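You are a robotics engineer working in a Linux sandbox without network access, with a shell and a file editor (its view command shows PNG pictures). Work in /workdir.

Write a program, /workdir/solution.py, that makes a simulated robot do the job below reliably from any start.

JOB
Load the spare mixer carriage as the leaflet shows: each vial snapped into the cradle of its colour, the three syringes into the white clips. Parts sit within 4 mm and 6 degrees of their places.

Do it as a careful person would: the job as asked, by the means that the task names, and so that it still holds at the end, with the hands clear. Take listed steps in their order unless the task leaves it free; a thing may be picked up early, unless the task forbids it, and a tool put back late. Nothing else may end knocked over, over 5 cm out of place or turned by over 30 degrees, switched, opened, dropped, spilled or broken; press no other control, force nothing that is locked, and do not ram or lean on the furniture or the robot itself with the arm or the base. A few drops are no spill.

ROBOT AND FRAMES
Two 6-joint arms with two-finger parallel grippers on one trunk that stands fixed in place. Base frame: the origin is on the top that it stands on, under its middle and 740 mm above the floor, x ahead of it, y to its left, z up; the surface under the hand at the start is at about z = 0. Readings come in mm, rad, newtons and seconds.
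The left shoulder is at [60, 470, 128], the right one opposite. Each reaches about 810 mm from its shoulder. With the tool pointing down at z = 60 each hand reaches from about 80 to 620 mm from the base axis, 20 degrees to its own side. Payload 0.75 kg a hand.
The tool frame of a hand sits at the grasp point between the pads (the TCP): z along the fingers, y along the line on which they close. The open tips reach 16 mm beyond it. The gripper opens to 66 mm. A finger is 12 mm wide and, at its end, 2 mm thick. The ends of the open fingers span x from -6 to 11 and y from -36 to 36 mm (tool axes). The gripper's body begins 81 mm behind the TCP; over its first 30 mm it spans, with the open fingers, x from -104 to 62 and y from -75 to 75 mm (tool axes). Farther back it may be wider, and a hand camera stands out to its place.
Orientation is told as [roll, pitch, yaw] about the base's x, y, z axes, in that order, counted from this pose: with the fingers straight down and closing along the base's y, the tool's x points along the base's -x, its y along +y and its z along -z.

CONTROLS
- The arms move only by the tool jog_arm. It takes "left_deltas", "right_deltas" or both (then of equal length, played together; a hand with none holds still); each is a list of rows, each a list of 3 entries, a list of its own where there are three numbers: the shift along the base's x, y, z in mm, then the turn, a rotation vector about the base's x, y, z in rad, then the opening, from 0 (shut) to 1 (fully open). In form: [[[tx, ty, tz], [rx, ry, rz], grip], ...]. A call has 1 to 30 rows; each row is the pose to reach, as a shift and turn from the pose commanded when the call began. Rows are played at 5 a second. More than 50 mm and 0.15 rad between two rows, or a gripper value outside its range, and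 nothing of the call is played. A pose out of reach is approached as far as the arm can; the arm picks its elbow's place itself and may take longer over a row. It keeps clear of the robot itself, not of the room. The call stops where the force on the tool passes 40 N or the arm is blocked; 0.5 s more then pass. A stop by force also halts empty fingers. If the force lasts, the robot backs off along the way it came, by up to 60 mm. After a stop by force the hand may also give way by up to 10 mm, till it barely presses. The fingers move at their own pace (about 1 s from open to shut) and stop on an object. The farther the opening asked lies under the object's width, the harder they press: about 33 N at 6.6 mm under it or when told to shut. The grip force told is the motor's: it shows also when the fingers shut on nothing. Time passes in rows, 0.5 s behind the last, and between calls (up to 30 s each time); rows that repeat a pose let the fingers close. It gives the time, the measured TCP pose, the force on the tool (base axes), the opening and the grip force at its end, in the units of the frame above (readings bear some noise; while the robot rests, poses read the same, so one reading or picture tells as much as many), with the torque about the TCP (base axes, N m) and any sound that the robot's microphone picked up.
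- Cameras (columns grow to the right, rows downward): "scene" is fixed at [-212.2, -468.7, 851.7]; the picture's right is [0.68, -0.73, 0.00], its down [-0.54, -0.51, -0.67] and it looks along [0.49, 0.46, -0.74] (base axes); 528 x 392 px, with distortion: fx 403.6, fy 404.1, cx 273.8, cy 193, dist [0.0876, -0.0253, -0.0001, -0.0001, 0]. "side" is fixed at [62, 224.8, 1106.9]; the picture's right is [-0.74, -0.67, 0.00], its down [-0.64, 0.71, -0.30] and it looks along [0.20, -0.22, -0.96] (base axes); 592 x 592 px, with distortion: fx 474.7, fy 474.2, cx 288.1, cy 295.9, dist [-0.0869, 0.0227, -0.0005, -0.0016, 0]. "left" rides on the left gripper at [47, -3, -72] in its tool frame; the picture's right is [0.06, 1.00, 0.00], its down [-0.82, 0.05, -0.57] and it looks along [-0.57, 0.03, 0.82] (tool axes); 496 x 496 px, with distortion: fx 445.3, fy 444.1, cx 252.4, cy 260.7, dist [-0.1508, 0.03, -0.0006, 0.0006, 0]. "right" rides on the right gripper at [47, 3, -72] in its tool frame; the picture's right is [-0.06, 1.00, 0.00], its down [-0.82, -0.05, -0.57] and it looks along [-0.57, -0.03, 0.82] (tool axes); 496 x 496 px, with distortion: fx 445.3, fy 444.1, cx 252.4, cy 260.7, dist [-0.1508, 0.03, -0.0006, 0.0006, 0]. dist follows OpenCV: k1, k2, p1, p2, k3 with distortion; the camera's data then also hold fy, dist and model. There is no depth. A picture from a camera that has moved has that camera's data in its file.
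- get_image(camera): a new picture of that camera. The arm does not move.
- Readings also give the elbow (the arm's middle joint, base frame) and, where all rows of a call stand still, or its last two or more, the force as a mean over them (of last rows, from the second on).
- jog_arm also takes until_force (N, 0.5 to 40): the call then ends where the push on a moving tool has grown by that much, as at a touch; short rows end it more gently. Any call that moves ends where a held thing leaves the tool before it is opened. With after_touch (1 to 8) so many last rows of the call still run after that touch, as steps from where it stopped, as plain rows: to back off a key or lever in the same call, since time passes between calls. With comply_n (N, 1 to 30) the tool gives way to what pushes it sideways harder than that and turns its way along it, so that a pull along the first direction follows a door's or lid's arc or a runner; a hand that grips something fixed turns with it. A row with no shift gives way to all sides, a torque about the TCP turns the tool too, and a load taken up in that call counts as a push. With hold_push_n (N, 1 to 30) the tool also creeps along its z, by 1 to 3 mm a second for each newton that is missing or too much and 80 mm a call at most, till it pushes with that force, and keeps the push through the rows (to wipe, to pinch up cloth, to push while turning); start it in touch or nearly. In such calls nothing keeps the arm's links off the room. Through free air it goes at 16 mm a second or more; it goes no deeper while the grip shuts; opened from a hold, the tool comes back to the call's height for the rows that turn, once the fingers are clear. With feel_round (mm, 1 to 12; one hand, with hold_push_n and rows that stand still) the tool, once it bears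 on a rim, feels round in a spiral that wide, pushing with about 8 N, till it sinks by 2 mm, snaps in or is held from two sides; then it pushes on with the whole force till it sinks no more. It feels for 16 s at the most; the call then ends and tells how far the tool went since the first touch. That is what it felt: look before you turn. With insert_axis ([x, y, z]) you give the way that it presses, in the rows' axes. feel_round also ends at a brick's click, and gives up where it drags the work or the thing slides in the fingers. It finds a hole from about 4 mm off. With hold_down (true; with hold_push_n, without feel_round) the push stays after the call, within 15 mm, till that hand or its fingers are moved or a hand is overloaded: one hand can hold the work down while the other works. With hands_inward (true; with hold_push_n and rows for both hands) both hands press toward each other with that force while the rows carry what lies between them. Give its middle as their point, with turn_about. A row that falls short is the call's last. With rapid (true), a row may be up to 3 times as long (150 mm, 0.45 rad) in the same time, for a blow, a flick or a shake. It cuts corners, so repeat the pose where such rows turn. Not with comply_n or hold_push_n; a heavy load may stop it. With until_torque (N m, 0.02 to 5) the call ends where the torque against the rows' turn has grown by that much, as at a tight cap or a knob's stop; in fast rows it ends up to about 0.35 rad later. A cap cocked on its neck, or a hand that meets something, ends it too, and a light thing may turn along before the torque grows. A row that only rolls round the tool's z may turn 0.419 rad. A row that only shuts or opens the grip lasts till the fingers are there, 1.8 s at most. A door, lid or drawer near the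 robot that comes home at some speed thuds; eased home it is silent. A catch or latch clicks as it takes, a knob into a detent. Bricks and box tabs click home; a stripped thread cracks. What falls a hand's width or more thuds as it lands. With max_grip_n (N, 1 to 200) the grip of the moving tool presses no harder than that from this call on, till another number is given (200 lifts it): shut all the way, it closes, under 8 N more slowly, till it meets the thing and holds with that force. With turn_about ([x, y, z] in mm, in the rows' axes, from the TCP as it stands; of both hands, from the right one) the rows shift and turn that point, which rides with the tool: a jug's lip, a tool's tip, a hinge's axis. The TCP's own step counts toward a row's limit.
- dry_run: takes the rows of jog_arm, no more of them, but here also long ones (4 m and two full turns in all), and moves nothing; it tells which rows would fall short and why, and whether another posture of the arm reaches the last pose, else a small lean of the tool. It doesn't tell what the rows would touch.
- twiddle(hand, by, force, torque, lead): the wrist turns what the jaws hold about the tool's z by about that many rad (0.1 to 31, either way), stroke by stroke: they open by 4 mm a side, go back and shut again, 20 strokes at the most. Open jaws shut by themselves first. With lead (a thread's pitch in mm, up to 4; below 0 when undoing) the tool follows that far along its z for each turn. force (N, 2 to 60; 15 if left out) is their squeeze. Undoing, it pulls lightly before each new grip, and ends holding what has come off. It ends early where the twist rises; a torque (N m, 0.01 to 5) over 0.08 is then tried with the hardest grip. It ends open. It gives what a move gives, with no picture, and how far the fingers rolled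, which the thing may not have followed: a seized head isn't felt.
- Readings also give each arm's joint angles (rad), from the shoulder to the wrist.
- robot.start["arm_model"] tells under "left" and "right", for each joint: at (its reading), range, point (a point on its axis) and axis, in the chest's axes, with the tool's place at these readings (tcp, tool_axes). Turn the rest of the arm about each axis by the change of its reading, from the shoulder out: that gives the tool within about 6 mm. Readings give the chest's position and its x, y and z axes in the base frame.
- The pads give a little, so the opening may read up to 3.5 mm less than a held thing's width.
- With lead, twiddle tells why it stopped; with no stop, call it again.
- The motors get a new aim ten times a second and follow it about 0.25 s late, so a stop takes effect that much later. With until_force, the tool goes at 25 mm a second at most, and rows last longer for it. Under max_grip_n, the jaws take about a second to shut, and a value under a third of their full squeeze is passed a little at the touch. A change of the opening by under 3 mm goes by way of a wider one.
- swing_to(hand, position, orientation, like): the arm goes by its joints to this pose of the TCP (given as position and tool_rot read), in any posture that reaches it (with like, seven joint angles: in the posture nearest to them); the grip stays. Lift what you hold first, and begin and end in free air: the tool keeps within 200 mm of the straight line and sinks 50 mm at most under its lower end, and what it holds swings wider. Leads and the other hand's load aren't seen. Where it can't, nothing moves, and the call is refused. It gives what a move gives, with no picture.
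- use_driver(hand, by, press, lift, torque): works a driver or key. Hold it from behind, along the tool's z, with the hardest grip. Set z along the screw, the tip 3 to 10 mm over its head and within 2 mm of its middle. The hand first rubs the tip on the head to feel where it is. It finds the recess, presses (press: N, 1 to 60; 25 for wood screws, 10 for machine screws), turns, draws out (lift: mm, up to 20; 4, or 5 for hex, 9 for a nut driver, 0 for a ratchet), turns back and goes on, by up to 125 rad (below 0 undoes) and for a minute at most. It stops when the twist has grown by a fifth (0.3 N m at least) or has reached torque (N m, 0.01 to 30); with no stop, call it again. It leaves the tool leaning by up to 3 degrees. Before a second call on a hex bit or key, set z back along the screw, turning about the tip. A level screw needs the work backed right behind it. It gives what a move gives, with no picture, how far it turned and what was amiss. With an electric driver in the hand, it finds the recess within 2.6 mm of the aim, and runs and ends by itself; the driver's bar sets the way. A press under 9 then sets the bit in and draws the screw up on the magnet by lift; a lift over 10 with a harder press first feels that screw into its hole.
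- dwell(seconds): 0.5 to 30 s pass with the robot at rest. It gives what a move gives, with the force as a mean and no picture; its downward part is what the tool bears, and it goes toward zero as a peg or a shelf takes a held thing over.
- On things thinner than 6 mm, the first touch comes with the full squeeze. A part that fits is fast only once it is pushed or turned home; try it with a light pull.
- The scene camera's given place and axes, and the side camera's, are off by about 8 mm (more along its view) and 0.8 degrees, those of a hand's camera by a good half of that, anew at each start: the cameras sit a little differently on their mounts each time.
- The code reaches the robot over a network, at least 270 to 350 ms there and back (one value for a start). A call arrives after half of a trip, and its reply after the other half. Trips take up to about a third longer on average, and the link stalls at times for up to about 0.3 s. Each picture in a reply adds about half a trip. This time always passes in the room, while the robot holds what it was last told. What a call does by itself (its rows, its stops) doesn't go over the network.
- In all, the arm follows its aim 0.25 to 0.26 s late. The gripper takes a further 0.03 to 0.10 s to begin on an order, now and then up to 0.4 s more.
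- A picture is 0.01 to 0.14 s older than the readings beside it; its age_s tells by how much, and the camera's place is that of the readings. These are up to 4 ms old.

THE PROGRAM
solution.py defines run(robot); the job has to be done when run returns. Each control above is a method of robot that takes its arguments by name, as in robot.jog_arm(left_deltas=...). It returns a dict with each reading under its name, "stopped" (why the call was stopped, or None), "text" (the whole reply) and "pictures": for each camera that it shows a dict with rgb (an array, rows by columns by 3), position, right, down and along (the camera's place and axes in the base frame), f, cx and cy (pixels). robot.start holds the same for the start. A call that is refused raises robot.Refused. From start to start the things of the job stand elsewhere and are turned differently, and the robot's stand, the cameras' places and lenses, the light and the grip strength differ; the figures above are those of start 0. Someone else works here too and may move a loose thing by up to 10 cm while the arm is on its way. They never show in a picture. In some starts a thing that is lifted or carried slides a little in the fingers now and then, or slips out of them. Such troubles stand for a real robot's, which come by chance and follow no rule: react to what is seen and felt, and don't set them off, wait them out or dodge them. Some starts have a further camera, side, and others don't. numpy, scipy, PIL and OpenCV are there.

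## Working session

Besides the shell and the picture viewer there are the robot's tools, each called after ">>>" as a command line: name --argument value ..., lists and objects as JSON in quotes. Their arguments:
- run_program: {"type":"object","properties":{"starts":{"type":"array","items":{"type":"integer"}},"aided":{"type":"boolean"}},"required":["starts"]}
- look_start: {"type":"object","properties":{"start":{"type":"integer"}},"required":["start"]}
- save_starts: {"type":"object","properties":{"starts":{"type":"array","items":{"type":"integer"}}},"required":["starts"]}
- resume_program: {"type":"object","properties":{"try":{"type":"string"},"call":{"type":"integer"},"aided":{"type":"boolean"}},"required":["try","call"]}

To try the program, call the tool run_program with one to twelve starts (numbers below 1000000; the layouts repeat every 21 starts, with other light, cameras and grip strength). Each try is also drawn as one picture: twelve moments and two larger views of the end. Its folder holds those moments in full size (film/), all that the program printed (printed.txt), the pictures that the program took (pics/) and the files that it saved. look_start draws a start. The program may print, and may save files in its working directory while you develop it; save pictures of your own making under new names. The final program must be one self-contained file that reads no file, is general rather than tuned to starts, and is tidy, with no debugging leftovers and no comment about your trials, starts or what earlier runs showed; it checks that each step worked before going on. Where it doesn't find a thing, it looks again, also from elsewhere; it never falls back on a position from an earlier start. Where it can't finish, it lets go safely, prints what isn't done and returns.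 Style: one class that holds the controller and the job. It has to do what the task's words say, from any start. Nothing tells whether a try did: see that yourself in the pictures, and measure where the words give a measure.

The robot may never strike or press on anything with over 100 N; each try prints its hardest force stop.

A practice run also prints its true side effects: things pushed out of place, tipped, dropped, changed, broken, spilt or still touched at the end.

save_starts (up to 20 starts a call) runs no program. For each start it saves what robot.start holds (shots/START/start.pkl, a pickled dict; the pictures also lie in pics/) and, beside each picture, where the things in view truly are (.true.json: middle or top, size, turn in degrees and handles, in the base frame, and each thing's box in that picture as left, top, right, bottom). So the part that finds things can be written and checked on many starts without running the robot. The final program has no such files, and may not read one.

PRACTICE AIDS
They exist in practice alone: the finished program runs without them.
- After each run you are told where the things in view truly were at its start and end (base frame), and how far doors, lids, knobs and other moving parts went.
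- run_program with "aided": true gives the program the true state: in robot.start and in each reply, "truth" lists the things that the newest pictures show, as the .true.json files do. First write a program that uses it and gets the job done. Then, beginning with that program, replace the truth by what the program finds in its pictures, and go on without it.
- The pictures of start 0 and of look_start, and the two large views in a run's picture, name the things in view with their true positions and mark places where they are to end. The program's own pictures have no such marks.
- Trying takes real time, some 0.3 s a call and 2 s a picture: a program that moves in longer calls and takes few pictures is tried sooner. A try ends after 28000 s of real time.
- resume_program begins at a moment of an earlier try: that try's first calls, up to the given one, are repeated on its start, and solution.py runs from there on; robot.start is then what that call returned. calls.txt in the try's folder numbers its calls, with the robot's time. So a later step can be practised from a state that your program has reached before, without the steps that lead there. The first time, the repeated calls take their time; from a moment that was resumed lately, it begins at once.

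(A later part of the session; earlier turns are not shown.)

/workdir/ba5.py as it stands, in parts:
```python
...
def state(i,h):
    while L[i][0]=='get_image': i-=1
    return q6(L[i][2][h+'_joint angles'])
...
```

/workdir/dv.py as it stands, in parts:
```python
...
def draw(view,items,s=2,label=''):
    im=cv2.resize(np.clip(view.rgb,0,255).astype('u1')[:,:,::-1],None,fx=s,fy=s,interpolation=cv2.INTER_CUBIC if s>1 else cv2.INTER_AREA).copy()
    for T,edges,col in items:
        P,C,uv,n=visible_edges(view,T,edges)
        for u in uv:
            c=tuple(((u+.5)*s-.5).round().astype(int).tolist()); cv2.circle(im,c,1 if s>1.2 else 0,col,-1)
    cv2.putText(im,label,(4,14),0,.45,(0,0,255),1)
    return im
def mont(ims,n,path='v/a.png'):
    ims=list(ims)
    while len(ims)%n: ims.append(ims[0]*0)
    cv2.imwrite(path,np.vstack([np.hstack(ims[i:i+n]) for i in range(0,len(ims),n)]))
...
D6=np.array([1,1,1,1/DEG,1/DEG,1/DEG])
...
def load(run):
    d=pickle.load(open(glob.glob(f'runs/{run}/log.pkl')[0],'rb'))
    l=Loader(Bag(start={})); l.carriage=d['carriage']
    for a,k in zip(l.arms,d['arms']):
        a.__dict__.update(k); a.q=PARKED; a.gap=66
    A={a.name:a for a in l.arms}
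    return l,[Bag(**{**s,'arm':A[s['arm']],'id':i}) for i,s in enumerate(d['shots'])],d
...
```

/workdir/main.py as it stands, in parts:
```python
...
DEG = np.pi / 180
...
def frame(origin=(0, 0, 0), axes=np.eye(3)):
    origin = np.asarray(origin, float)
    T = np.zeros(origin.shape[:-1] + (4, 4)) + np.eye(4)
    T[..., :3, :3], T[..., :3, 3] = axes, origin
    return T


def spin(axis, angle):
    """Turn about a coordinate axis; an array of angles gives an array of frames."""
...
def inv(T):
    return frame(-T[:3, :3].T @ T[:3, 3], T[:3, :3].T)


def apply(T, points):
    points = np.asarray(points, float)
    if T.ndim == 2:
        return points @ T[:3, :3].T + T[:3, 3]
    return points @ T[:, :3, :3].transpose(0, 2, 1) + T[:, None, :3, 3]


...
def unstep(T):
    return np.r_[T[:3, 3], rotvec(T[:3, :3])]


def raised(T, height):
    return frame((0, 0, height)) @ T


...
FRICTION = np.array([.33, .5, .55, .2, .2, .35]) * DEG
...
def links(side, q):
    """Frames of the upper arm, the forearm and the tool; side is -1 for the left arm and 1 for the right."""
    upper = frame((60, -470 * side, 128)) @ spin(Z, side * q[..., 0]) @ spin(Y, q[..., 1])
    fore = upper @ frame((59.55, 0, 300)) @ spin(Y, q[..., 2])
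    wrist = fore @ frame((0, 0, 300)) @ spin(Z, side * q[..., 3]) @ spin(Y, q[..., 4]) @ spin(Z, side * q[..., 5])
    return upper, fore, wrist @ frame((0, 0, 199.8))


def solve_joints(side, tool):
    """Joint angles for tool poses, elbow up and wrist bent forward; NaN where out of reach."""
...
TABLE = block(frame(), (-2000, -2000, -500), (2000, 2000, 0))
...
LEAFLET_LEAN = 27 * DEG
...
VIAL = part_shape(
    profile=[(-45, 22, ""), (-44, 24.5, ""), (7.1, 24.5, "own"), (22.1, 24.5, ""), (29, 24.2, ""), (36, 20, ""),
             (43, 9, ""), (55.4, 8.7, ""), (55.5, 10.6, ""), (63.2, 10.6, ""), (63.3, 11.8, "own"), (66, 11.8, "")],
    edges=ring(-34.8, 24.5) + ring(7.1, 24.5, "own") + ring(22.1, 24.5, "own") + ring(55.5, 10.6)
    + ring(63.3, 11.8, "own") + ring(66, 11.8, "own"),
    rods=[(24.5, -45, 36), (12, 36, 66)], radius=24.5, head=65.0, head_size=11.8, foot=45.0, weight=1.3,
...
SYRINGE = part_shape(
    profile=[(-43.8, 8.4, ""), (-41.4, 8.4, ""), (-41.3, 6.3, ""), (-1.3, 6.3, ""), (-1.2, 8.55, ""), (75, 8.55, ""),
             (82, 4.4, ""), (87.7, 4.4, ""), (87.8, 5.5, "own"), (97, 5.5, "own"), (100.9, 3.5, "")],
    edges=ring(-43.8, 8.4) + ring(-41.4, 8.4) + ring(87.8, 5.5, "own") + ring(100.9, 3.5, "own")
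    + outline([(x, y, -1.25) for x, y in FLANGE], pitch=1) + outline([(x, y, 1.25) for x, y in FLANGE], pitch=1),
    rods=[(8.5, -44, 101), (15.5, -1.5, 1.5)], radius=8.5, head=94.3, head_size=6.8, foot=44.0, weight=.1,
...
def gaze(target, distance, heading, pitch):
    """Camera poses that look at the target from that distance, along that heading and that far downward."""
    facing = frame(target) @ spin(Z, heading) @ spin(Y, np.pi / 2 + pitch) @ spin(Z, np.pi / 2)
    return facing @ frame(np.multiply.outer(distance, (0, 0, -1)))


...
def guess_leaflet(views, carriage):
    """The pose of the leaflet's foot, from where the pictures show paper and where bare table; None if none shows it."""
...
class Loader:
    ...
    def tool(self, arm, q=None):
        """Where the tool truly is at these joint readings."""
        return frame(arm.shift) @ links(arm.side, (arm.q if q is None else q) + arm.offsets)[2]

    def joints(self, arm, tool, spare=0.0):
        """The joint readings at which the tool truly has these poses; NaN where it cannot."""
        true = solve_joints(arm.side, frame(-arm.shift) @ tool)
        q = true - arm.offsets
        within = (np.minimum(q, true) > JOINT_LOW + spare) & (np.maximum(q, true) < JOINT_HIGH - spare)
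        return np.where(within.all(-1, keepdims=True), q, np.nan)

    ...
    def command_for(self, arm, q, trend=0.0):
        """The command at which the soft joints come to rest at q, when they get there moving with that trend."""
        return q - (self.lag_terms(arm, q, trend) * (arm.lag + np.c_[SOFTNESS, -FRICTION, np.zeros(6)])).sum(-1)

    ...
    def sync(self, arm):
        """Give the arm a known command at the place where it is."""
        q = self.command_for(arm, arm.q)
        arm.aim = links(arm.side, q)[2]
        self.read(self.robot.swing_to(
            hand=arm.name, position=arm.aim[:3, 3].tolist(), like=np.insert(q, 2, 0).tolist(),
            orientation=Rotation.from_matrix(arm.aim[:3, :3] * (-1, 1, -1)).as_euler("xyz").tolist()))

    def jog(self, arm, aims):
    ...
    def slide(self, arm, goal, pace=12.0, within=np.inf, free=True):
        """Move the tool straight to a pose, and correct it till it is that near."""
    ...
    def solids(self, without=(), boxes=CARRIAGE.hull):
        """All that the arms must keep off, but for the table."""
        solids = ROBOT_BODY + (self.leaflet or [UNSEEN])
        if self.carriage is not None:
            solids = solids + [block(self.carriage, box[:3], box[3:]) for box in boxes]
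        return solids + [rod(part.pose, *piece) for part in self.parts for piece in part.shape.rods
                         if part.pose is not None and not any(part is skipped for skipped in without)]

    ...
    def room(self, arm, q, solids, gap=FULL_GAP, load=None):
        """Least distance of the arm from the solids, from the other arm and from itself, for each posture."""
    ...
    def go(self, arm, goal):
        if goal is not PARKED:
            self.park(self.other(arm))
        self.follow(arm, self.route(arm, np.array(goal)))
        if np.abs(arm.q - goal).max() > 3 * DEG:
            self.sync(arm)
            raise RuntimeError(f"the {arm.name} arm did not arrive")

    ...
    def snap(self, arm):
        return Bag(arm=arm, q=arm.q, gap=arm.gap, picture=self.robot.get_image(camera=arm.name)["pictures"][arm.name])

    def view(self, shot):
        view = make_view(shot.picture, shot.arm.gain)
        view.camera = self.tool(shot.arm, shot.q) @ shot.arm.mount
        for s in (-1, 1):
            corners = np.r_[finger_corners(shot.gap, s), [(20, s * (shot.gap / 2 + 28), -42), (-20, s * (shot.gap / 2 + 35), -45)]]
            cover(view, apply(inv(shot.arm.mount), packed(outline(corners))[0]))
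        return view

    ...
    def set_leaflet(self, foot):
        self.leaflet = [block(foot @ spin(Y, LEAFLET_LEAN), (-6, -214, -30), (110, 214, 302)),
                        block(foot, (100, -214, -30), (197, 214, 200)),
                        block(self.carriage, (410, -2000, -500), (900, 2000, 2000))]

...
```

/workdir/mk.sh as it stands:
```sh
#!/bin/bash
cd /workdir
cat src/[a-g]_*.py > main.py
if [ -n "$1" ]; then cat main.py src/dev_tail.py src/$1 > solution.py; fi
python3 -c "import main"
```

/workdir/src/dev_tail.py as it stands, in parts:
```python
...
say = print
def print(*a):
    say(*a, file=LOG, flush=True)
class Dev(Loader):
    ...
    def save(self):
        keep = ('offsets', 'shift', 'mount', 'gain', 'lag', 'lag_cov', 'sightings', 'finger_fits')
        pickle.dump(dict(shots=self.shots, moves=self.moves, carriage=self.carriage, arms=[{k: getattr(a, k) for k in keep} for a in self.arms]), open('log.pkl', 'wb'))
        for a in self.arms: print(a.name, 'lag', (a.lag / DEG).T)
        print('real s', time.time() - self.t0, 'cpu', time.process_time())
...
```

View /workdir/v/a.png

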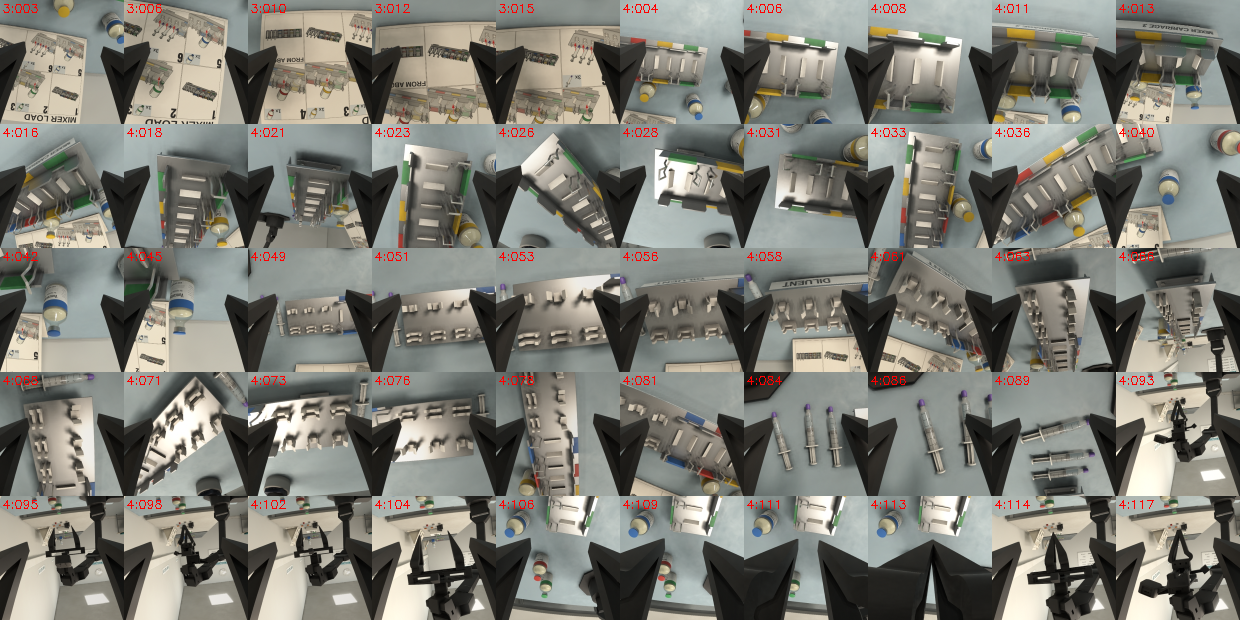

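```bash
cd /workdir; cat > emb.py <<'E'
# emb.py RUN : writes src/t_state.py with restore(d)
import sys,base64
from dv import *
l,S,d=load(sys.argv[1])
foot=d.get('foot')
if foot is None: foot=guess_leaflet([l.view(s) for s in S[2:10]+S[12:20]],l.carriage)[0]
st=dict(carriage=l.carriage,arms=d['arms'],foot=foot,parts=d['shots'][int(sys.argv[2])]['parts'])
open('src/state.txt','w').write('''
def restore(d):
    import base64
    st = pickle.loads(base64.b64decode(%r))
    d.carriage = st['carriage']; d.set_leaflet(st['foot'])
    for a, k in zip(d.arms, st['arms']):
        a.__dict__.update(k); d.sync(a)
    for p, (c, T) in zip(d.parts, st['parts']): p.pose = T
    return st
'''%base64.b64encode(pickle.dumps(st)))
print(unstep(foot)*D6)
E
python3 emb.py 008_start0 -1
cat src/state.txt > src/t_leaf.py; cat >> src/t_leaf.py <<'E'
def run(robot):
    d = Dev(robot)
    try:
        st = restore(d)
        sheet = st['foot'] @ spin(Y, LEAFLET_LEAN)
        for u, v in ((-152, 70), (-150, 66), (-50, 70), (-152, 180), (-50, 180), (50, 180), (50, 70), (150, 70)):
            arm = d.arms[u < 0]
            t = apply(sheet, (0, u, v)); best = None
            for dist in range(105, 200, 5):
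                for pitch in (27, 35, 42, 50):
                    q = d.joints(arm, gaze(t, dist, unstep(st['foot'])[5], pitch * DEG) @ inv(arm.mount), .03)
                    if best is None and np.isfinite(q[0]) and d.room(arm, q, d.solids() + [TABLE])[0] > 10: best = q; say(u, v, dist, pitch)
            if best is not None:
                d.go(arm, best); d.snap(arm)
    except Exception:
        say(traceback.format_exc())
    d.save()
E
./mk.sh t_leaf.py; tail -2 runs/008_start0/calls.txt | cut -c1-200
```

```text
[496.34 -28.91   0.     0.     0.    -4.82]
324 610.3 s jog_arm
325 612.8 s jog_arm
```

>>> resume_program --try "008_start0" --call 68

```text
start 0: the program ran to its end; ended at 206 s after 19 calls; force stops 0; side effects: none; picture: runs/009_start0/film.png
truly, at the start (base frame, mm): green-capped vial middle [318.0, 468.0, 55.0], turned 74.0 degrees; yellow-capped vial middle [371.0, 70.0, 55.0], turned -135.0 degrees; red-capped vial middle [346.0, 373.0, 55.0], turned 31.0 degrees; blue-capped vial middle [419.0, 227.0, 55.0], turned -56.0 degrees; diluent syringe middle [274.0, -279.0, 9.0], turned -88.0 degrees; diluent syringe middle [263.0, -334.0, 9.0], turned -90.0 degrees; diluent syringe middle [272.0, -406.0, 9.0], turned -80.0 degrees; blue cradle right clip middle [316.0, -75.0, 82.0], turned to -0.0 degrees (shut 0.0, open 14.0); blue cradle left clip middle [316.0, -21.0, 82.0], turned to -0.0 degrees (shut 0.0, open 14.0); red cradle right clip middle [316.0, 2.0, 82.0], turned to -0.0 degrees (shut 0.0, open 14.0); carriage first clip left jaw middle [253.0, -104.0, 68.0], turned to -0.0 degrees (shut 0.0, open 14.0); carriage first clip right jaw middle [253.0, -124.0, 68.0], turned to -0.0 degrees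 (shut 0.0, open 14.0); carriage second clip left jaw middle [253.0, -154.0, 68.0], turned to -0.0 degrees (shut 0.0, open 14.0); carriage second clip right jaw middle [253.0, -174.0, 68.0], turned to -0.0 degrees (shut 0.0, open 14.0); red cradle left clip middle [316.0, 56.0, 82.0], turned to -0.0 degrees (shut 0.0, open 14.0); green cradle left clip middle [316.0, 210.0, 82.0], turned to -0.0 degrees (shut 0.0, open 14.0)
truly, at the end (base frame, mm): green-capped vial middle [318.0, 468.0, 55.0], turned 74.0 degrees; yellow-capped vial middle [371.0, 70.0, 55.0], turned -135.0 degrees; red-capped vial middle [346.0, 373.0, 55.0], turned 31.0 degrees; blue-capped vial middle [419.0, 227.0, 55.0], turned -56.0 degrees; diluent syringe middle [274.0, -279.0, 9.0], turned -88.0 degrees; diluent syringe middle [263.0, -334.0, 9.0], turned -90.0 degrees; diluent syringe middle [272.0, -406.0, 9.0], turned -80.0 degrees; leaflet middle [588.0, -40.0, 133.0], turned -94.0 degrees; yellow cradle left clip middle [316.0, 133.0, 82.0], turned to -0.0 degrees (shut 0.0, open 14.0); green cradle right clip middle [316.0, 156.0, 82.0], turned to -0.0 degrees (shut 0.0, open 14.0); yellow cradle right clip middle [316.0, 79.0, 82.0], turned to -0.0 degrees (shut 0.0, open 14.0); red cradle left clip middle [316.0, 56.0, 82.0], turned to -0.0 degrees (shut 0.0, open 14.0); green cradle left clip middle [316.0, 210.0, 82.0], turned to -0.0 degrees (shut 0.0, open 14.0); red cradle right clip middle [316.0, 2.0, 82.0], turned to -0.0 degrees (shut 0.0, open 14.0); blue cradle left clip middle [316.0, -21.0, 82.0], turned to -0.0 degrees (shut 0.0, open 14.0); blue cradle right clip middle [316.0, -75.0, 82.0], turned to -0.0 degrees (shut 0.0, open 14.0)
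truly, parts that move: blue cradle right clip turns from 0 (shut) to 14 (open) degrees: -0 at the start, -0 to -0 on the way, -0 at the end; blue cradle left clip turns from 0 (shut) to 14 (open) degrees: -0 at the start, -0 to -0 on the way, -0 at the end; red cradle right clip turns from 0 (shut) to 14 (open) degrees: -0 at the start, -0 to -0 on the way, -0 at the end; carriage first clip left jaw turns from 0 (shut) to 14 (open) degrees: -0 at the start, -0 to -0 on the way, -0 at the end; carriage first clip right jaw turns from 0 (shut) to 14 (open) degrees: -0 at the start, -0 to -0 on the way, -0 at the end; carriage second clip left jaw turns from 0 (shut) to 14 (open) degrees: -0 at the start, -0 to -0 on the way, -0 at the end; carriage second clip right jaw turns from 0 (shut) to 14 (open) degrees: -0 at the start, -0 to -0 on the way, -0 at the end; red cradle left clip turns from 0 (shut) to 14 (open) degrees: -0 at the start, -0 to -0 on the way, -0 at the end
-152 70 125 27
-150 66 125 27
-50 70 125 27
-152 180 125 27
-50 180 125 27
50 70 115 27
150 70 115 27
```

```bash
cd /workdir; python3 - <<'E'
from dv import *
l,S,d=load('009_start0')
ims=[]
for s in S:
    v=l.view(s); K=np.array([[v.focal[0],0,v.centre[0]],[0,v.focal[1],v.centre[1]],[0,0,1]])
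    im=cv2.undistort(np.asarray(s.picture['rgb'])[:,:,::-1].copy(),K,v.lens)[::-1,::-1].copy(); cv2.imwrite(f'v/leaf{s.id}.png',im); ims.append(im)
mont([ims[i] for i in (0,2,3,4,5,6)],3)
E
```

```text
(no output)
```

View /workdir/v/a.png

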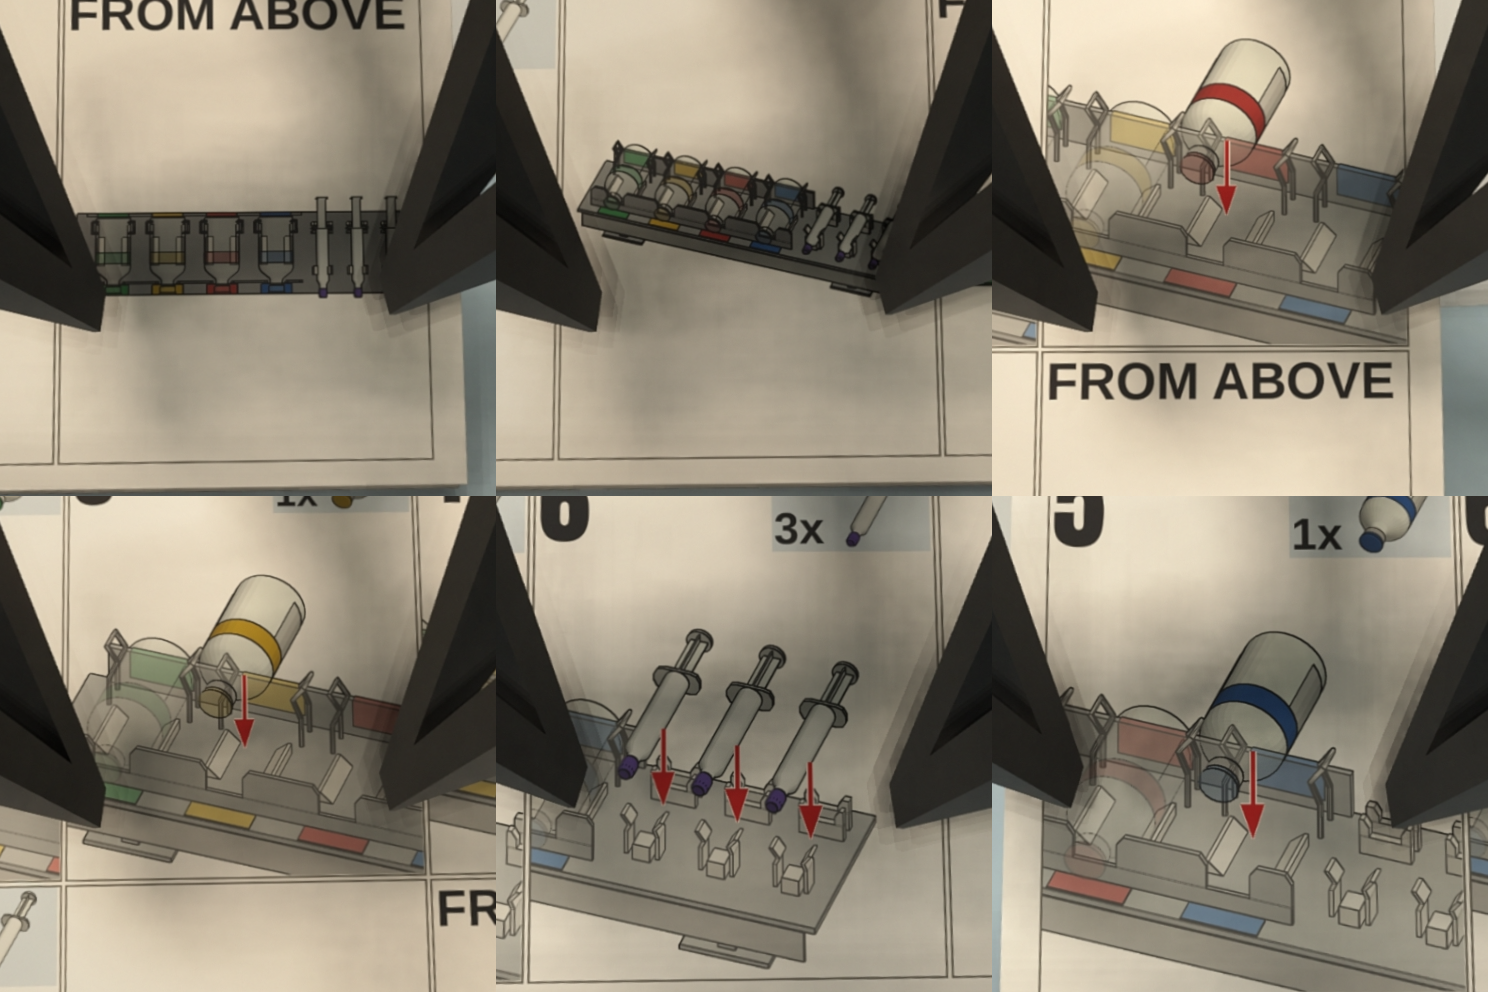

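```bash
cd /workdir; python3 - <<'E'
from dv import *
im=cv2.imread('v/leaf0.png').astype('f4')
c=im[190:305,140:380]; c=np.clip((c/160)**.7*255,0,255).astype('u1')
c=cv2.resize(c,None,fx=6,fy=6,interpolation=cv2.INTER_CUBIC)
cv2.imwrite('v/a.png',c)
g=im.mean(2)
for x0,x1 in ((215,228),(243,252),(268,280),(320,324)):
    p=g[192:302,x0:x1].mean(1)
    m=[(round(192+i+.5*(p[i-1]-p[i+1])/(p[i-1]-2*p[i]+p[i+1]),2),int(p[i])) for i in range(1,len(p)-1) if p[i]<p[i-1] and p[i]<=p[i+1] and max(p[max(0,i-3):i+4])-p[i]>6]
    print(x0,[(float(a),b) for a,b in m])
E
```

```text
215 [(213.1199951171875, 35), (216.02000427246094, 24), (251.36000061035156, 44), (261.9700012207031, 38), (284.55999755859375, 29), (292.5299987792969, 33)]
243 [(212.52999877929688, 42), (214.99000549316406, 37), (281.6199951171875, 38), (292.8399963378906, 45)]
268 [(212.3699951171875, 34), (215.52999877929688, 26), (251.07000732421875, 41), (261.7900085449219, 36), (277.4599914550781, 74), (284.0799865722656, 29), (291.8299865722656, 28)]
320 [(197.11000061035156, 57), (228.02000427246094, 42), (289.0299987792969, 42), (295.82000732421875, 41)]
```

View /workdir/v/a.png

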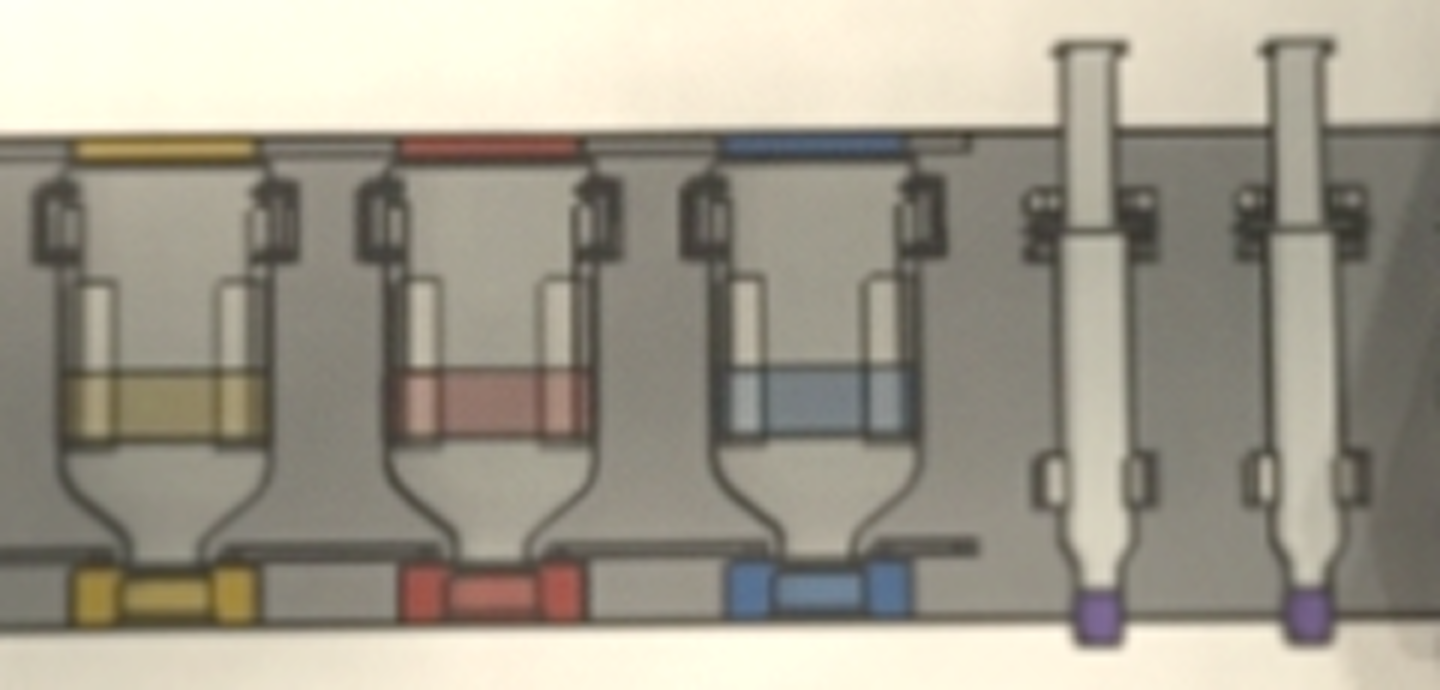

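```bash
cd /workdir
cat z6.py; grep -E "shot|resight|hold|PLAN" runs/008_start0/log.txt | awk '/PLAN/{p=1} p' | grep -B1 -E "resight.*(vial|syringe)" | grep -E "resight" | awk '{print}' | grep -E "seat \[ ?-?[0-9]\.[0-9]+ +-?[0-9]\." | cut -c1-150; grep -A2 "cal \[" runs/008_start0/log.txt | tail -3; python3 -c "
import json
for t in json.load(open('shots/0/pics/000_scene.true.json'))['things']:
    if 'green' in t['name'] or 'syr' in t['name'] or 'first' in t['name']: print(t)"
```

```text
# refine part dimensions over many views
from dv import *
import sys
def vial(g):
    return part_shape([(-45,22,''),(-44,g.R,''),(g.b0,g.R,'own'),(g.b1,g.R,''),(29,g.r29,''),(36,g.r36,''),(43,g.r43,''),(g.c0-.1,g.rn,''),(g.c0,g.rc,''),(g.k0-.1,g.rc,''),(g.k0,g.rk,'own'),(g.k1,g.rk,'')],
      ring(g.l0,g.R)+ring(g.b0,g.R,'own')+ring(g.b1,g.R,'own')+ring(g.c0,g.rc)+ring(g.k0,g.rk,'own')+ring(g.k1,g.rk,'own'),[(1,0,1)])
PV=dict(R=24.55,b0=6.9,b1=22.9,r29=24,r36=19,r43=9,rn=8.5,c0=55.1,rc=10.55,k0=62.6,k1=65.5,rk=11.55,l0=-36)
def syr(g):
    F=[(-g.fx,-g.fy),(-g.fx,g.fy),(-g.wx,g.wy),(g.wx,g.wy),(g.fx,g.fy),(g.fx,-g.fy),(g.wx,-g.wy),(-g.wx,-g.wy)]
    return part_shape([(g.d0,g.rd,''),(g.d1,g.rd,''),(g.d1+.1,g.rp,''),(-1.3,g.rp,''),(-1.2,g.R,''),(g.t0,g.R,''),(g.t1,g.rn,''),(g.k0-.1,g.rn,''),(g.k0,g.rk,'own'),(97,g.rm,'own'),(g.k1,g.re,'')],
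      ring(g.d0,g.rd)+ring(g.d1,g.rd)+ring(g.k0,g.rk,'own')+ring(g.k1,g.re,'own')+outline([(x,y,-g.ft) for x,y in F],pitch=1)+outline([(x,y,g.ft) for x,y in F],pitch=1),[(1,0,1)])
PS=dict(d0=-43,d1=-41,rd=8.55,rp=6.2,R=8.55,t0=75.5,t1=83.1,rn=4.7,k0=88.1,rk=5.55,rm=5.3,k1=101.4,re=3.55,fx=8.5,fy=9.1,wx=4.1,wy=15.5,ft=1.2)
def bundle(mk,P,obs,n=8):
    ks=list(P); P0=dict(P)
    for it in range(n):
        sh=mk(Bag(**P)); shs=[mk(Bag(**{**P,k:P[k]+1e-4})) for k in ks]; A=np.eye(len(ks))*3; b=3*np.array([P0[k]-P[k] for k in ks],float); tot=0
        for o in obs:
            v,col,prior,cov,T=o; e=partial(part_edges,sh,col); pts,C,uv,nn=visible_edges(v,T,e)
            oth=[visible_edges(v,T,partial(part_edges,s,col))[0] for s in shs]
            if len(pts)<12 or any(len(x)!=len(pts) for x in oth): continue
            off,m=edge_offsets(v,uv,nn,C,5 if it<3 else 3); J=edge_jacobian(v,T,pts,nn); K=np.stack([((x-pts)*J[:,:3]).sum(1)/1e-4 for x in oth],1)
            w=m/(1+(off/(2.5 if it<3 else 1))**2)**2; St=np.linalg.inv(cov)*8; Hi=np.linalg.inv(J.T@(J*w[:,None])+St); Bm=J.T@(K*w[:,None]); g=J.T@(w*off)-St@unstep(inv(prior)@T)
            A+=K.T@(K*w[:,None])-Bm.T@Hi@Bm; b+=K.T@(w*off)-Bm.T@Hi@g; o.append((Hi,Bm,g)); tot+=w.sum()
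        dd=np.linalg.solve(A,b); P={k:P[k]+x for k,x in zip(ks,dd)}
        for o in obs:
            if len(o)>5: Hi,Bm,g=o.pop(); o[4]=o[4]@step(Hi@(g-Bm@dd))
        print(round(tot),end=' ')
    print({k:round(float(x),2) for k,x in P.items()})
if __name__=='__main__':
    OV=[];OS=[]
    for k in (0,1,6,19):
        l,S,d=load(f'007_start{k}'); car,TR=truth(k); G=l.carriage@inv(car)
        for s in S:
            if s.id%10<2: continue
            v=l.view(s)
            for col,P in TR:
                sy=col=='purple'; cov=spread((1,1.5,1.5),(1,.3,.3)) if sy else spread((1,1,.7),.2)
                if length(apply(inv(v.camera),(G@P)[:3,3]))>480: continue
                f=fit_part(v,Bag(colour=col,shape=SYRINGE if sy else VIAL),G@P,cov,6)
                if f and f.share>.35 and f.support>110: (OS if sy else OV).append([v,col,inv(v.camera)@G@P,cov,f.T])
            v.ridges={}
    print(len(OV),len(OS)); bundle(vial,PV,OV); bundle(syr,PS,OS)
  resight green vial True moved [ 0.02  0.34  0.08 -0.4  -0.08  0.  ] seat [-0.49  0.92  1.1  -0.23 -2.8   0.16]
  resight green vial True moved [ 0.8  -0.37 -0.53  0.53  1.87  0.  ] seat [ 0.34  0.55  0.61  0.3  -0.93  0.16]
  resight yellow vial True moved [ 0.15  0.07  0.27 -0.26 -0.26 -0.  ] seat [ 0.78  0.27  1.76  0.16 -0.92 -0.03]
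  resight yellow vial True moved [-1.02  0.11 -0.5   0.   -0.61  0.  ] seat [-0.23  0.38  1.24  0.16 -1.53 -0.03]
  resight red vial True moved [ 0.1  -0.2   0.09 -0.02 -0.07  0.  ] seat [-0.48 -0.06  0.15  0.53 -2.21  0.23]
  resight red vial True moved [ 0.84 -0.08 -0.44  0.27  1.19 -0.  ] seat [ 0.38 -0.13 -0.25  0.79 -1.03  0.24]
  resight blue vial True moved [ 0.01 -0.12  0.33  0.06 -0.42 -0.  ] seat [-0.52  0.01  0.9   0.6  -2.45  0.15]
  resight blue vial True moved [ 0.71  0.22 -0.97 -0.47  1.54  0.  ] seat [ 0.23  0.24 -0.04  0.13 -0.91  0.15]
  resight syringe 1 True moved [ 0.35  0.02 -0.14  0.01 -0.24 -0.  ] seat [ 0.73 -0.03 -0.13  0.17 -0.18 -0.3 ]
  resight syringe 1 True moved [-0.04 -0.07  0.35 -0.07  0.22 -0.  ] seat [ 0.69 -0.1   0.22  0.1   0.04 -0.3 ]
  resight syringe 2 True moved [ 0.6   0.15 -0.2   0.04 -0.28 -0.  ] seat [ 0.82  0.18 -1.49  0.33 -0.16  0.04]
  resight syringe 2 True moved [ 0.03 -0.07  0.38 -0.1   0.33 -0.  ] seat [ 0.85  0.11 -1.12  0.23  0.16  0.04]
  resight syringe 3 True moved [ 0.25  0.05 -0.02 -0.09 -0.1  -0.  ] seat [ 0.59 -0.25  0.17 -0.3  -0.02 -0.06]
  resight syringe 3 True moved [ 0.07 -0.11  0.15  0.07  0.26 -0.  ] seat [ 0.65 -0.36  0.32 -0.23  0.24 -0.06]
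  cal [313.18 185.52   0.     0.     0.     0.18] 
      left n=10+2 [ 0.39  0.1   0.18 -2.28  0.98  5.2 ] [-0.1  -1.4   0.78] [-1.58 -0.36  0.83 -0.19  0.47 -0.18] 
      right n=10+2 [-0.34 -0.05  0.05  1.67  0.05  1.49] [0.1 1.4 1.9] [ 0.49  2.25 -9.03  0.09 -0.05  0.1 ]
{'name': 'green-capped vial', 'centre': [318.0, 468.0, 55.0], 'size': [49.0, 49.0, 111.0], 'yaw': 74.0, 'tilt': 0, 'foot_top_z': [0.0, 111.0], 'box': [165, 107, 185, 142]}
{'name': 'diluent syringe', 'centre': [274.0, -279.0, 9.0], 'size': [31.0, 17.0, 144.0], 'yaw': -88.0, 'tilt': 90, 'foot_top_z': [0.0, 17.0], 'box': [342, 267, 380, 310]}
{'name': 'diluent syringe', 'centre': [263.0, -334.0, 9.0], 'size': [31.0, 17.0, 144.0], 'yaw': -90.0, 'tilt': 90, 'foot_top_z': [0.0, 17.0], 'box': [358, 291, 382, 330]}
{'name': 'diluent syringe', 'centre': [272.0, -406.0, 9.0], 'size': [31.0, 17.0, 144.0], 'yaw': -80.0, 'tilt': 90, 'foot_top_z': [0.0, 17.0], 'box': [413, 296, 426, 325]}
{'name': 'carriage first clip left jaw', 'centre': [253.0, -104.0, 68.0], 'moves': 'turns', 'axis': [-1.0, 0.0, 0.0], 'pivot': [253.0, -104.0, 53.0], 'now': -0.0, 'shut_open': [0.0, 14.0], 'box': [296, 228, 302, 240]}
{'name': 'carriage first clip right jaw', 'centre': [253.0, -124.0, 68.0], 'moves': 'turns', 'axis': [1.0, 0.0, 0.0], 'pivot': [253.0, -124.0, 53.0], 'now': -0.0, 'shut_open': [0.0, 14.0], 'box': [303, 234, 308, 244]}
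{'name': 'green cradle left clip', 'centre': [316.0, 210.0, 82.0], 'moves': 'turns', 'axis': [-1.0, 0.0, 0.0], 'pivot': [316.0, 211.0, 53.0], 'now': -0.0, 'shut_open': [0.0, 14.0], 'box': [226, 149, 232, 166]}
```

```bash
cd /workdir; cat > so.py <<'E'
# so.py RUN ncols scale ids : shots with overlay of what was believed right after
import sys
from dv import *
l,S,d=load(sys.argv[1]); n=int(sys.argv[2]); sc=float(sys.argv[3]); ids=[]
for a in sys.argv[4:]:
    if '-' in a: x,y=a.split('-'); ids+=range(int(x),min(len(S),int(y or 9999)+1))
    else: ids.append(int(a))
ims=[]
for i in ids:
    s=S[i]; v=l.view(s); items=[]
    for c,P,ok in getattr(s,'fits',None) or []:
        items.append((inv(v.camera)@P,partial(part_edges,SYRINGE if c=='purple' else VIAL,c),(255,0,255) if ok else (0,0,255)))
    if not hasattr(s,'fits'):
        nx=S[min(i+1,len(S)-1)]
        if s.held and nx.held: items.append((inv(s.arm.mount)@nx.hold,partial(part_edges,SYRINGE if s.held=='purple' else VIAL,s.held),(255,0,255)))
        else: items+=[(inv(v.camera)@P,partial(part_edges,SYRINGE if c=='purple' else VIAL,c),(255,0,255)) for c,P in nx.parts if P is not None]
    ims.append(draw(v,items,sc,str(i)))
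mont(ims,n)
E
python3 so.py 008_start0 4 .75 30 31 33 35 38 39 80 82 85 86 88 89
```

```text
(no output)
```

View /workdir/v/a.png

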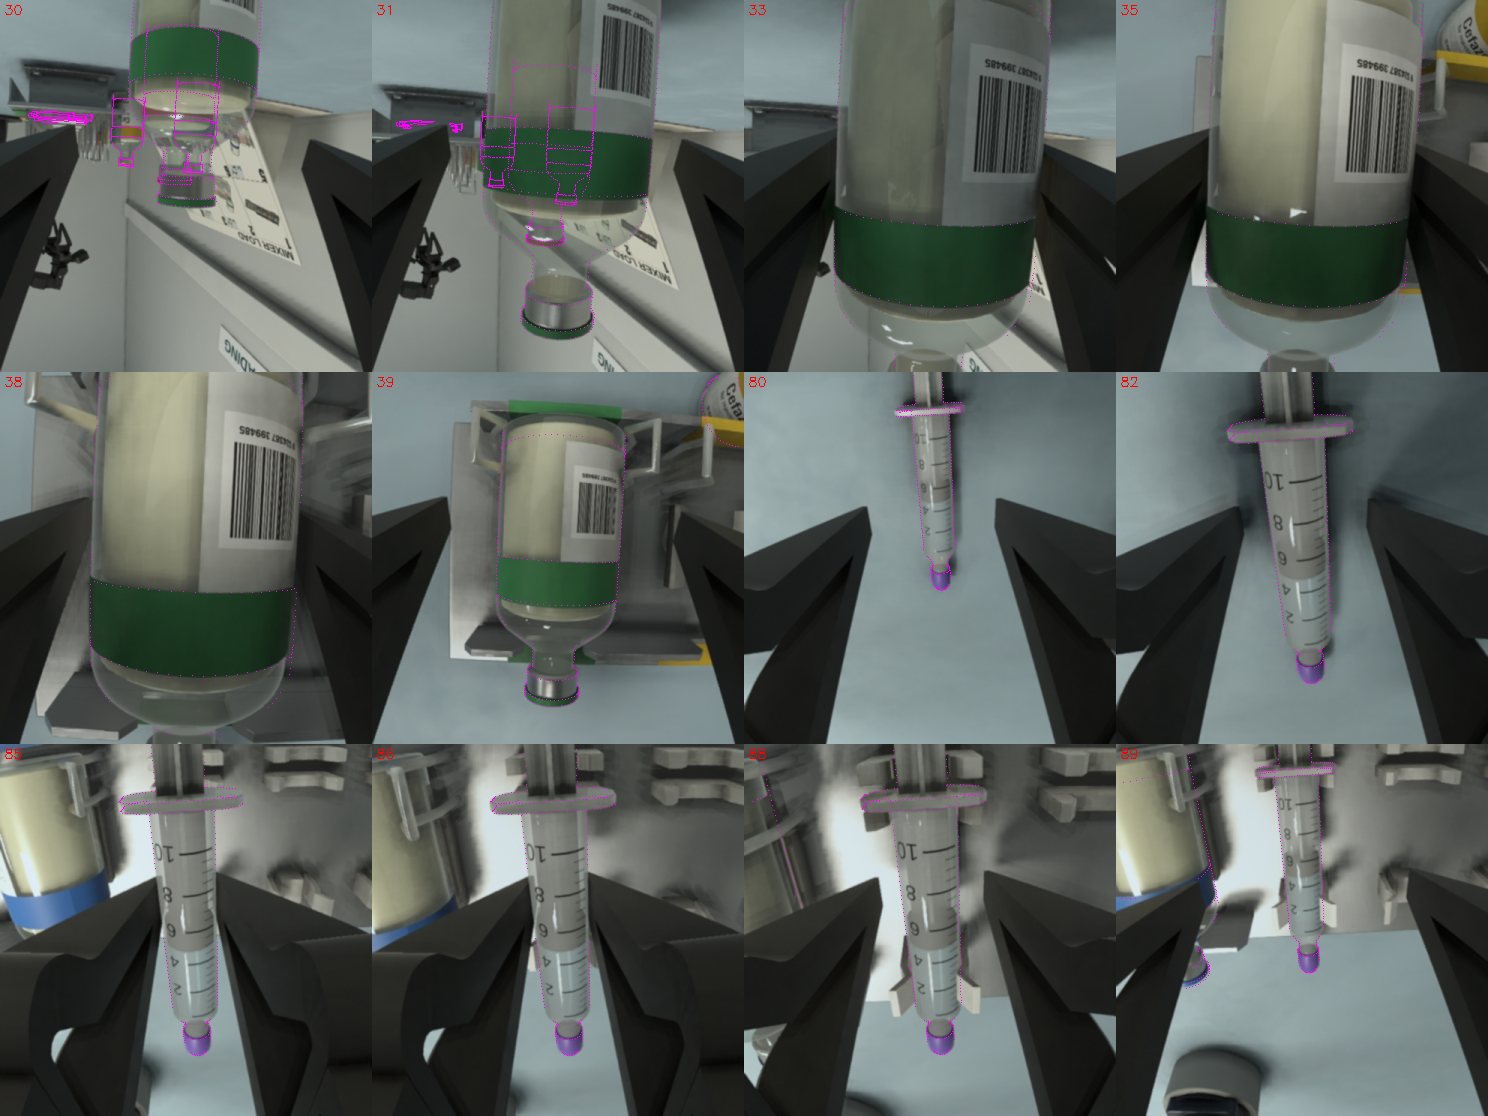

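```bash
cd /workdir; cat src/state.txt > src/t_dith.py; cat >> src/t_dith.py <<'E'
def run(robot):
    d = Dev(robot); rec = []
    try:
        st = restore(d); rng = np.random.default_rng(1)
        for arm, p in ((d.arms[0], d.parts[1]), (d.arms[1], d.parts[5])):
            T0 = raised(d.carriage @ p.seat @ p.shape.grasps[0].pose, 110)
            d.go(arm, d.joints(arm, T0))
            for name, amps in (('lead', None), ('d8', np.linspace(1.7, .6, 8)), ('d14', np.linspace(1.7, .5, 14)), ('slow', np.repeat(np.linspace(1.6, .5, 8), 2))):
                E = []
                for i in range(10):
                    T = frame(rng.normal(size=3) * (2, 2, 0) + (0, 0, 10 * (i % 2))) @ T0; q = d.joints(arm, T); q0 = arm.q
                    if amps is None: d.slide(arm, T, pace=5)
                    else:
                        sg = (-1.0) ** (np.arange(len(amps)) // (2 if name == 'slow' else 1))
                        tr = np.r_[amps * sg, 0][:, None] * np.sign(q - arm.q)
                        d.jog(arm, links(arm.side, d.command_for(arm, q) + tr * FRICTION)[2])
                    E.append(np.r_[d.tool(arm)[:3, 3] - T[:3, 3], (arm.q - q) / DEG]); rec.append((arm.name, name, q0, q, solve_joints(arm.side, arm.aim), arm.q))
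                say(arm.name, name, 'mean', np.mean(E, 0), 'sd', np.std(E, 0))
    except Exception:
        say(traceback.format_exc())
    pickle.dump(rec, open('rec.pkl', 'wb')); d.save()
E
./mk.sh t_dith.py
```

```text
(no output)
```

>>> resume_program --try "008_start0" --call 68

```text
start 0: the program ran to its end; ended at 444 s after 87 calls; force stops 0; side effects: none; picture: runs/010_start0/film.png
truly, at the start (base frame, mm): green-capped vial middle [318.0, 468.0, 55.0], turned 74.0 degrees; yellow-capped vial middle [371.0, 70.0, 55.0], turned -135.0 degrees; red-capped vial middle [346.0, 373.0, 55.0], turned 31.0 degrees; blue-capped vial middle [419.0, 227.0, 55.0], turned -56.0 degrees; diluent syringe middle [274.0, -279.0, 9.0], turned -88.0 degrees; diluent syringe middle [263.0, -334.0, 9.0], turned -90.0 degrees; diluent syringe middle [272.0, -406.0, 9.0], turned -80.0 degrees; blue cradle right clip middle [316.0, -75.0, 82.0], turned to -0.0 degrees (shut 0.0, open 14.0); blue cradle left clip middle [316.0, -21.0, 82.0], turned to -0.0 degrees (shut 0.0, open 14.0); red cradle right clip middle [316.0, 2.0, 82.0], turned to -0.0 degrees (shut 0.0, open 14.0); carriage first clip left jaw middle [253.0, -104.0, 68.0], turned to -0.0 degrees (shut 0.0, open 14.0); carriage first clip right jaw middle [253.0, -124.0, 68.0], turned to -0.0 degrees (shut 0.0, open 14.0); carriage second clip left jaw middle [253.0, -154.0, 68.0], turned to -0.0 degrees (shut 0.0, open 14.0); carriage second clip right jaw middle [253.0, -174.0, 68.0], turned to -0.0 degrees (shut 0.0, open 14.0); red cradle left clip middle [316.0, 56.0, 82.0], turned to -0.0 degrees (shut 0.0, open 14.0); green cradle left clip middle [316.0, 210.0, 82.0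], turned to -0.0 degrees (shut 0.0, open 14.0)
truly, at the end (base frame, mm): green-capped vial middle [318.0, 468.0, 55.0], turned 74.0 degrees; yellow-capped vial middle [371.0, 70.0, 55.0], turned -135.0 degrees; red-capped vial middle [346.0, 373.0, 55.0], turned 31.0 degrees; blue-capped vial middle [419.0, 227.0, 55.0], turned -56.0 degrees; diluent syringe middle [274.0, -279.0, 9.0], turned -88.0 degrees; diluent syringe middle [263.0, -334.0, 9.0], turned -90.0 degrees; diluent syringe middle [272.0, -406.0, 9.0], turned -80.0 degrees; carriage second clip right jaw middle [253.0, -174.0, 68.0], turned to -0.0 degrees (shut 0.0, open 14.0); carriage second clip left jaw middle [253.0, -154.0, 68.0], turned to -0.0 degrees (shut 0.0, open 14.0); carriage third clip left jaw middle [253.0, -204.0, 68.0], turned to -0.0 degrees (shut 0.0, open 14.0); carriage first clip right jaw middle [253.0, -124.0, 68.0], turned to -0.0 degrees (shut 0.0, open 14.0); carriage third clip right jaw middle [253.0, -224.0, 68.0], turned to -0.0 degrees (shut 0.0, open 14.0); carriage first clip left jaw middle [253.0, -104.0, 68.0], turned to -0.0 degrees (shut 0.0, open 14.0); blue cradle right clip middle [316.0, -75.0, 82.0], turned to -0.0 degrees (shut 0.0, open 14.0); blue cradle left clip middle [316.0, -21.0, 82.0], turned to -0.0 degrees (shut 0.0, open 14.0); red cradle right clip middle [316.0, 2.0, 82.0], turned to -0.0 degrees (shut 0.0, open 14.0)
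truly, parts that move: blue cradle right clip turns from 0 (shut) to 14 (open) degrees: -0 at the start, -0 to -0 on the way, -0 at the end; blue cradle left clip turns from 0 (shut) to 14 (open) degrees: -0 at the start, -0 to -0 on the way, -0 at the end; red cradle right clip turns from 0 (shut) to 14 (open) degrees: -0 at the start, -0 to -0 on the way, -0 at the end; carriage first clip left jaw turns from 0 (shut) to 14 (open) degrees: -0 at the start, -0 to -0 on the way, -0 at the end; carriage first clip right jaw turns from 0 (shut) to 14 (open) degrees: -0 at the start, -0 to -0 on the way, -0 at the end; carriage second clip left jaw turns from 0 (shut) to 14 (open) degrees: -0 at the start, -0 to -0 on the way, -0 at the end; carriage second clip right jaw turns from 0 (shut) to 14 (open) degrees: -0 at the start, -0 to -0 on the way, -0 at the end; red cradle left clip turns from 0 (shut) to 14 (open) degrees: -0 at the start, -0 to -0 on the way, -0 at the end
left lead mean [ 0.19  0.33 -0.17 -0.04  0.02  0.    0.01  0.06 -0.05] sd [0.8  0.96 1.23 0.14 0.13 0.26 0.11 0.18 0.13]
left d8 mean [-0.24  0.69 -0.31 -0.02 -0.21  0.34  0.   -0.26  0.14] sd [0.61 1.21 1.68 0.07 0.29 0.24 0.12 0.18 0.18]
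left d14 mean [ 0.01  0.7  -0.26 -0.06 -0.13  0.21  0.06 -0.13  0.07] sd [0.59 1.11 1.26 0.07 0.2  0.18 0.09 0.12 0.17]
left slow mean [-0.18 -0.25  0.34 -0.01 -0.08  0.03  0.08 -0.12 -0.01] sd [0.66 0.65 1.4  0.13 0.14 0.18 0.13 0.12 0.13]
right lead mean [ 0.07  0.1   0.56 -0.   -0.01 -0.1   0.01  0.07  0.02] sd [0.65 1.28 0.85 0.13 0.18 0.24 0.1  0.09 0.14]
right d8 mean [ 0.27 -0.16 -1.63 -0.05  0.11  0.17  0.01 -0.17 -0.09] sd [0.93 0.74 1.16 0.11 0.18 0.23 0.04 0.14 0.19]
right d14 mean [-0.22 -0.01 -1.3  -0.02  0.03  0.21  0.08 -0.19 -0.11] sd [0.63 0.65 0.93 0.1  0.13 0.11 0.05 0.14 0.14]
right slow mean [-0.28  0.16 -2.2   0.08  0.18  0.19 -0.05 -0.15 -0.01] sd [0.64 0.58 0.85 0.09 0.17 0.12 0.07 0.14 0.2 ]
```

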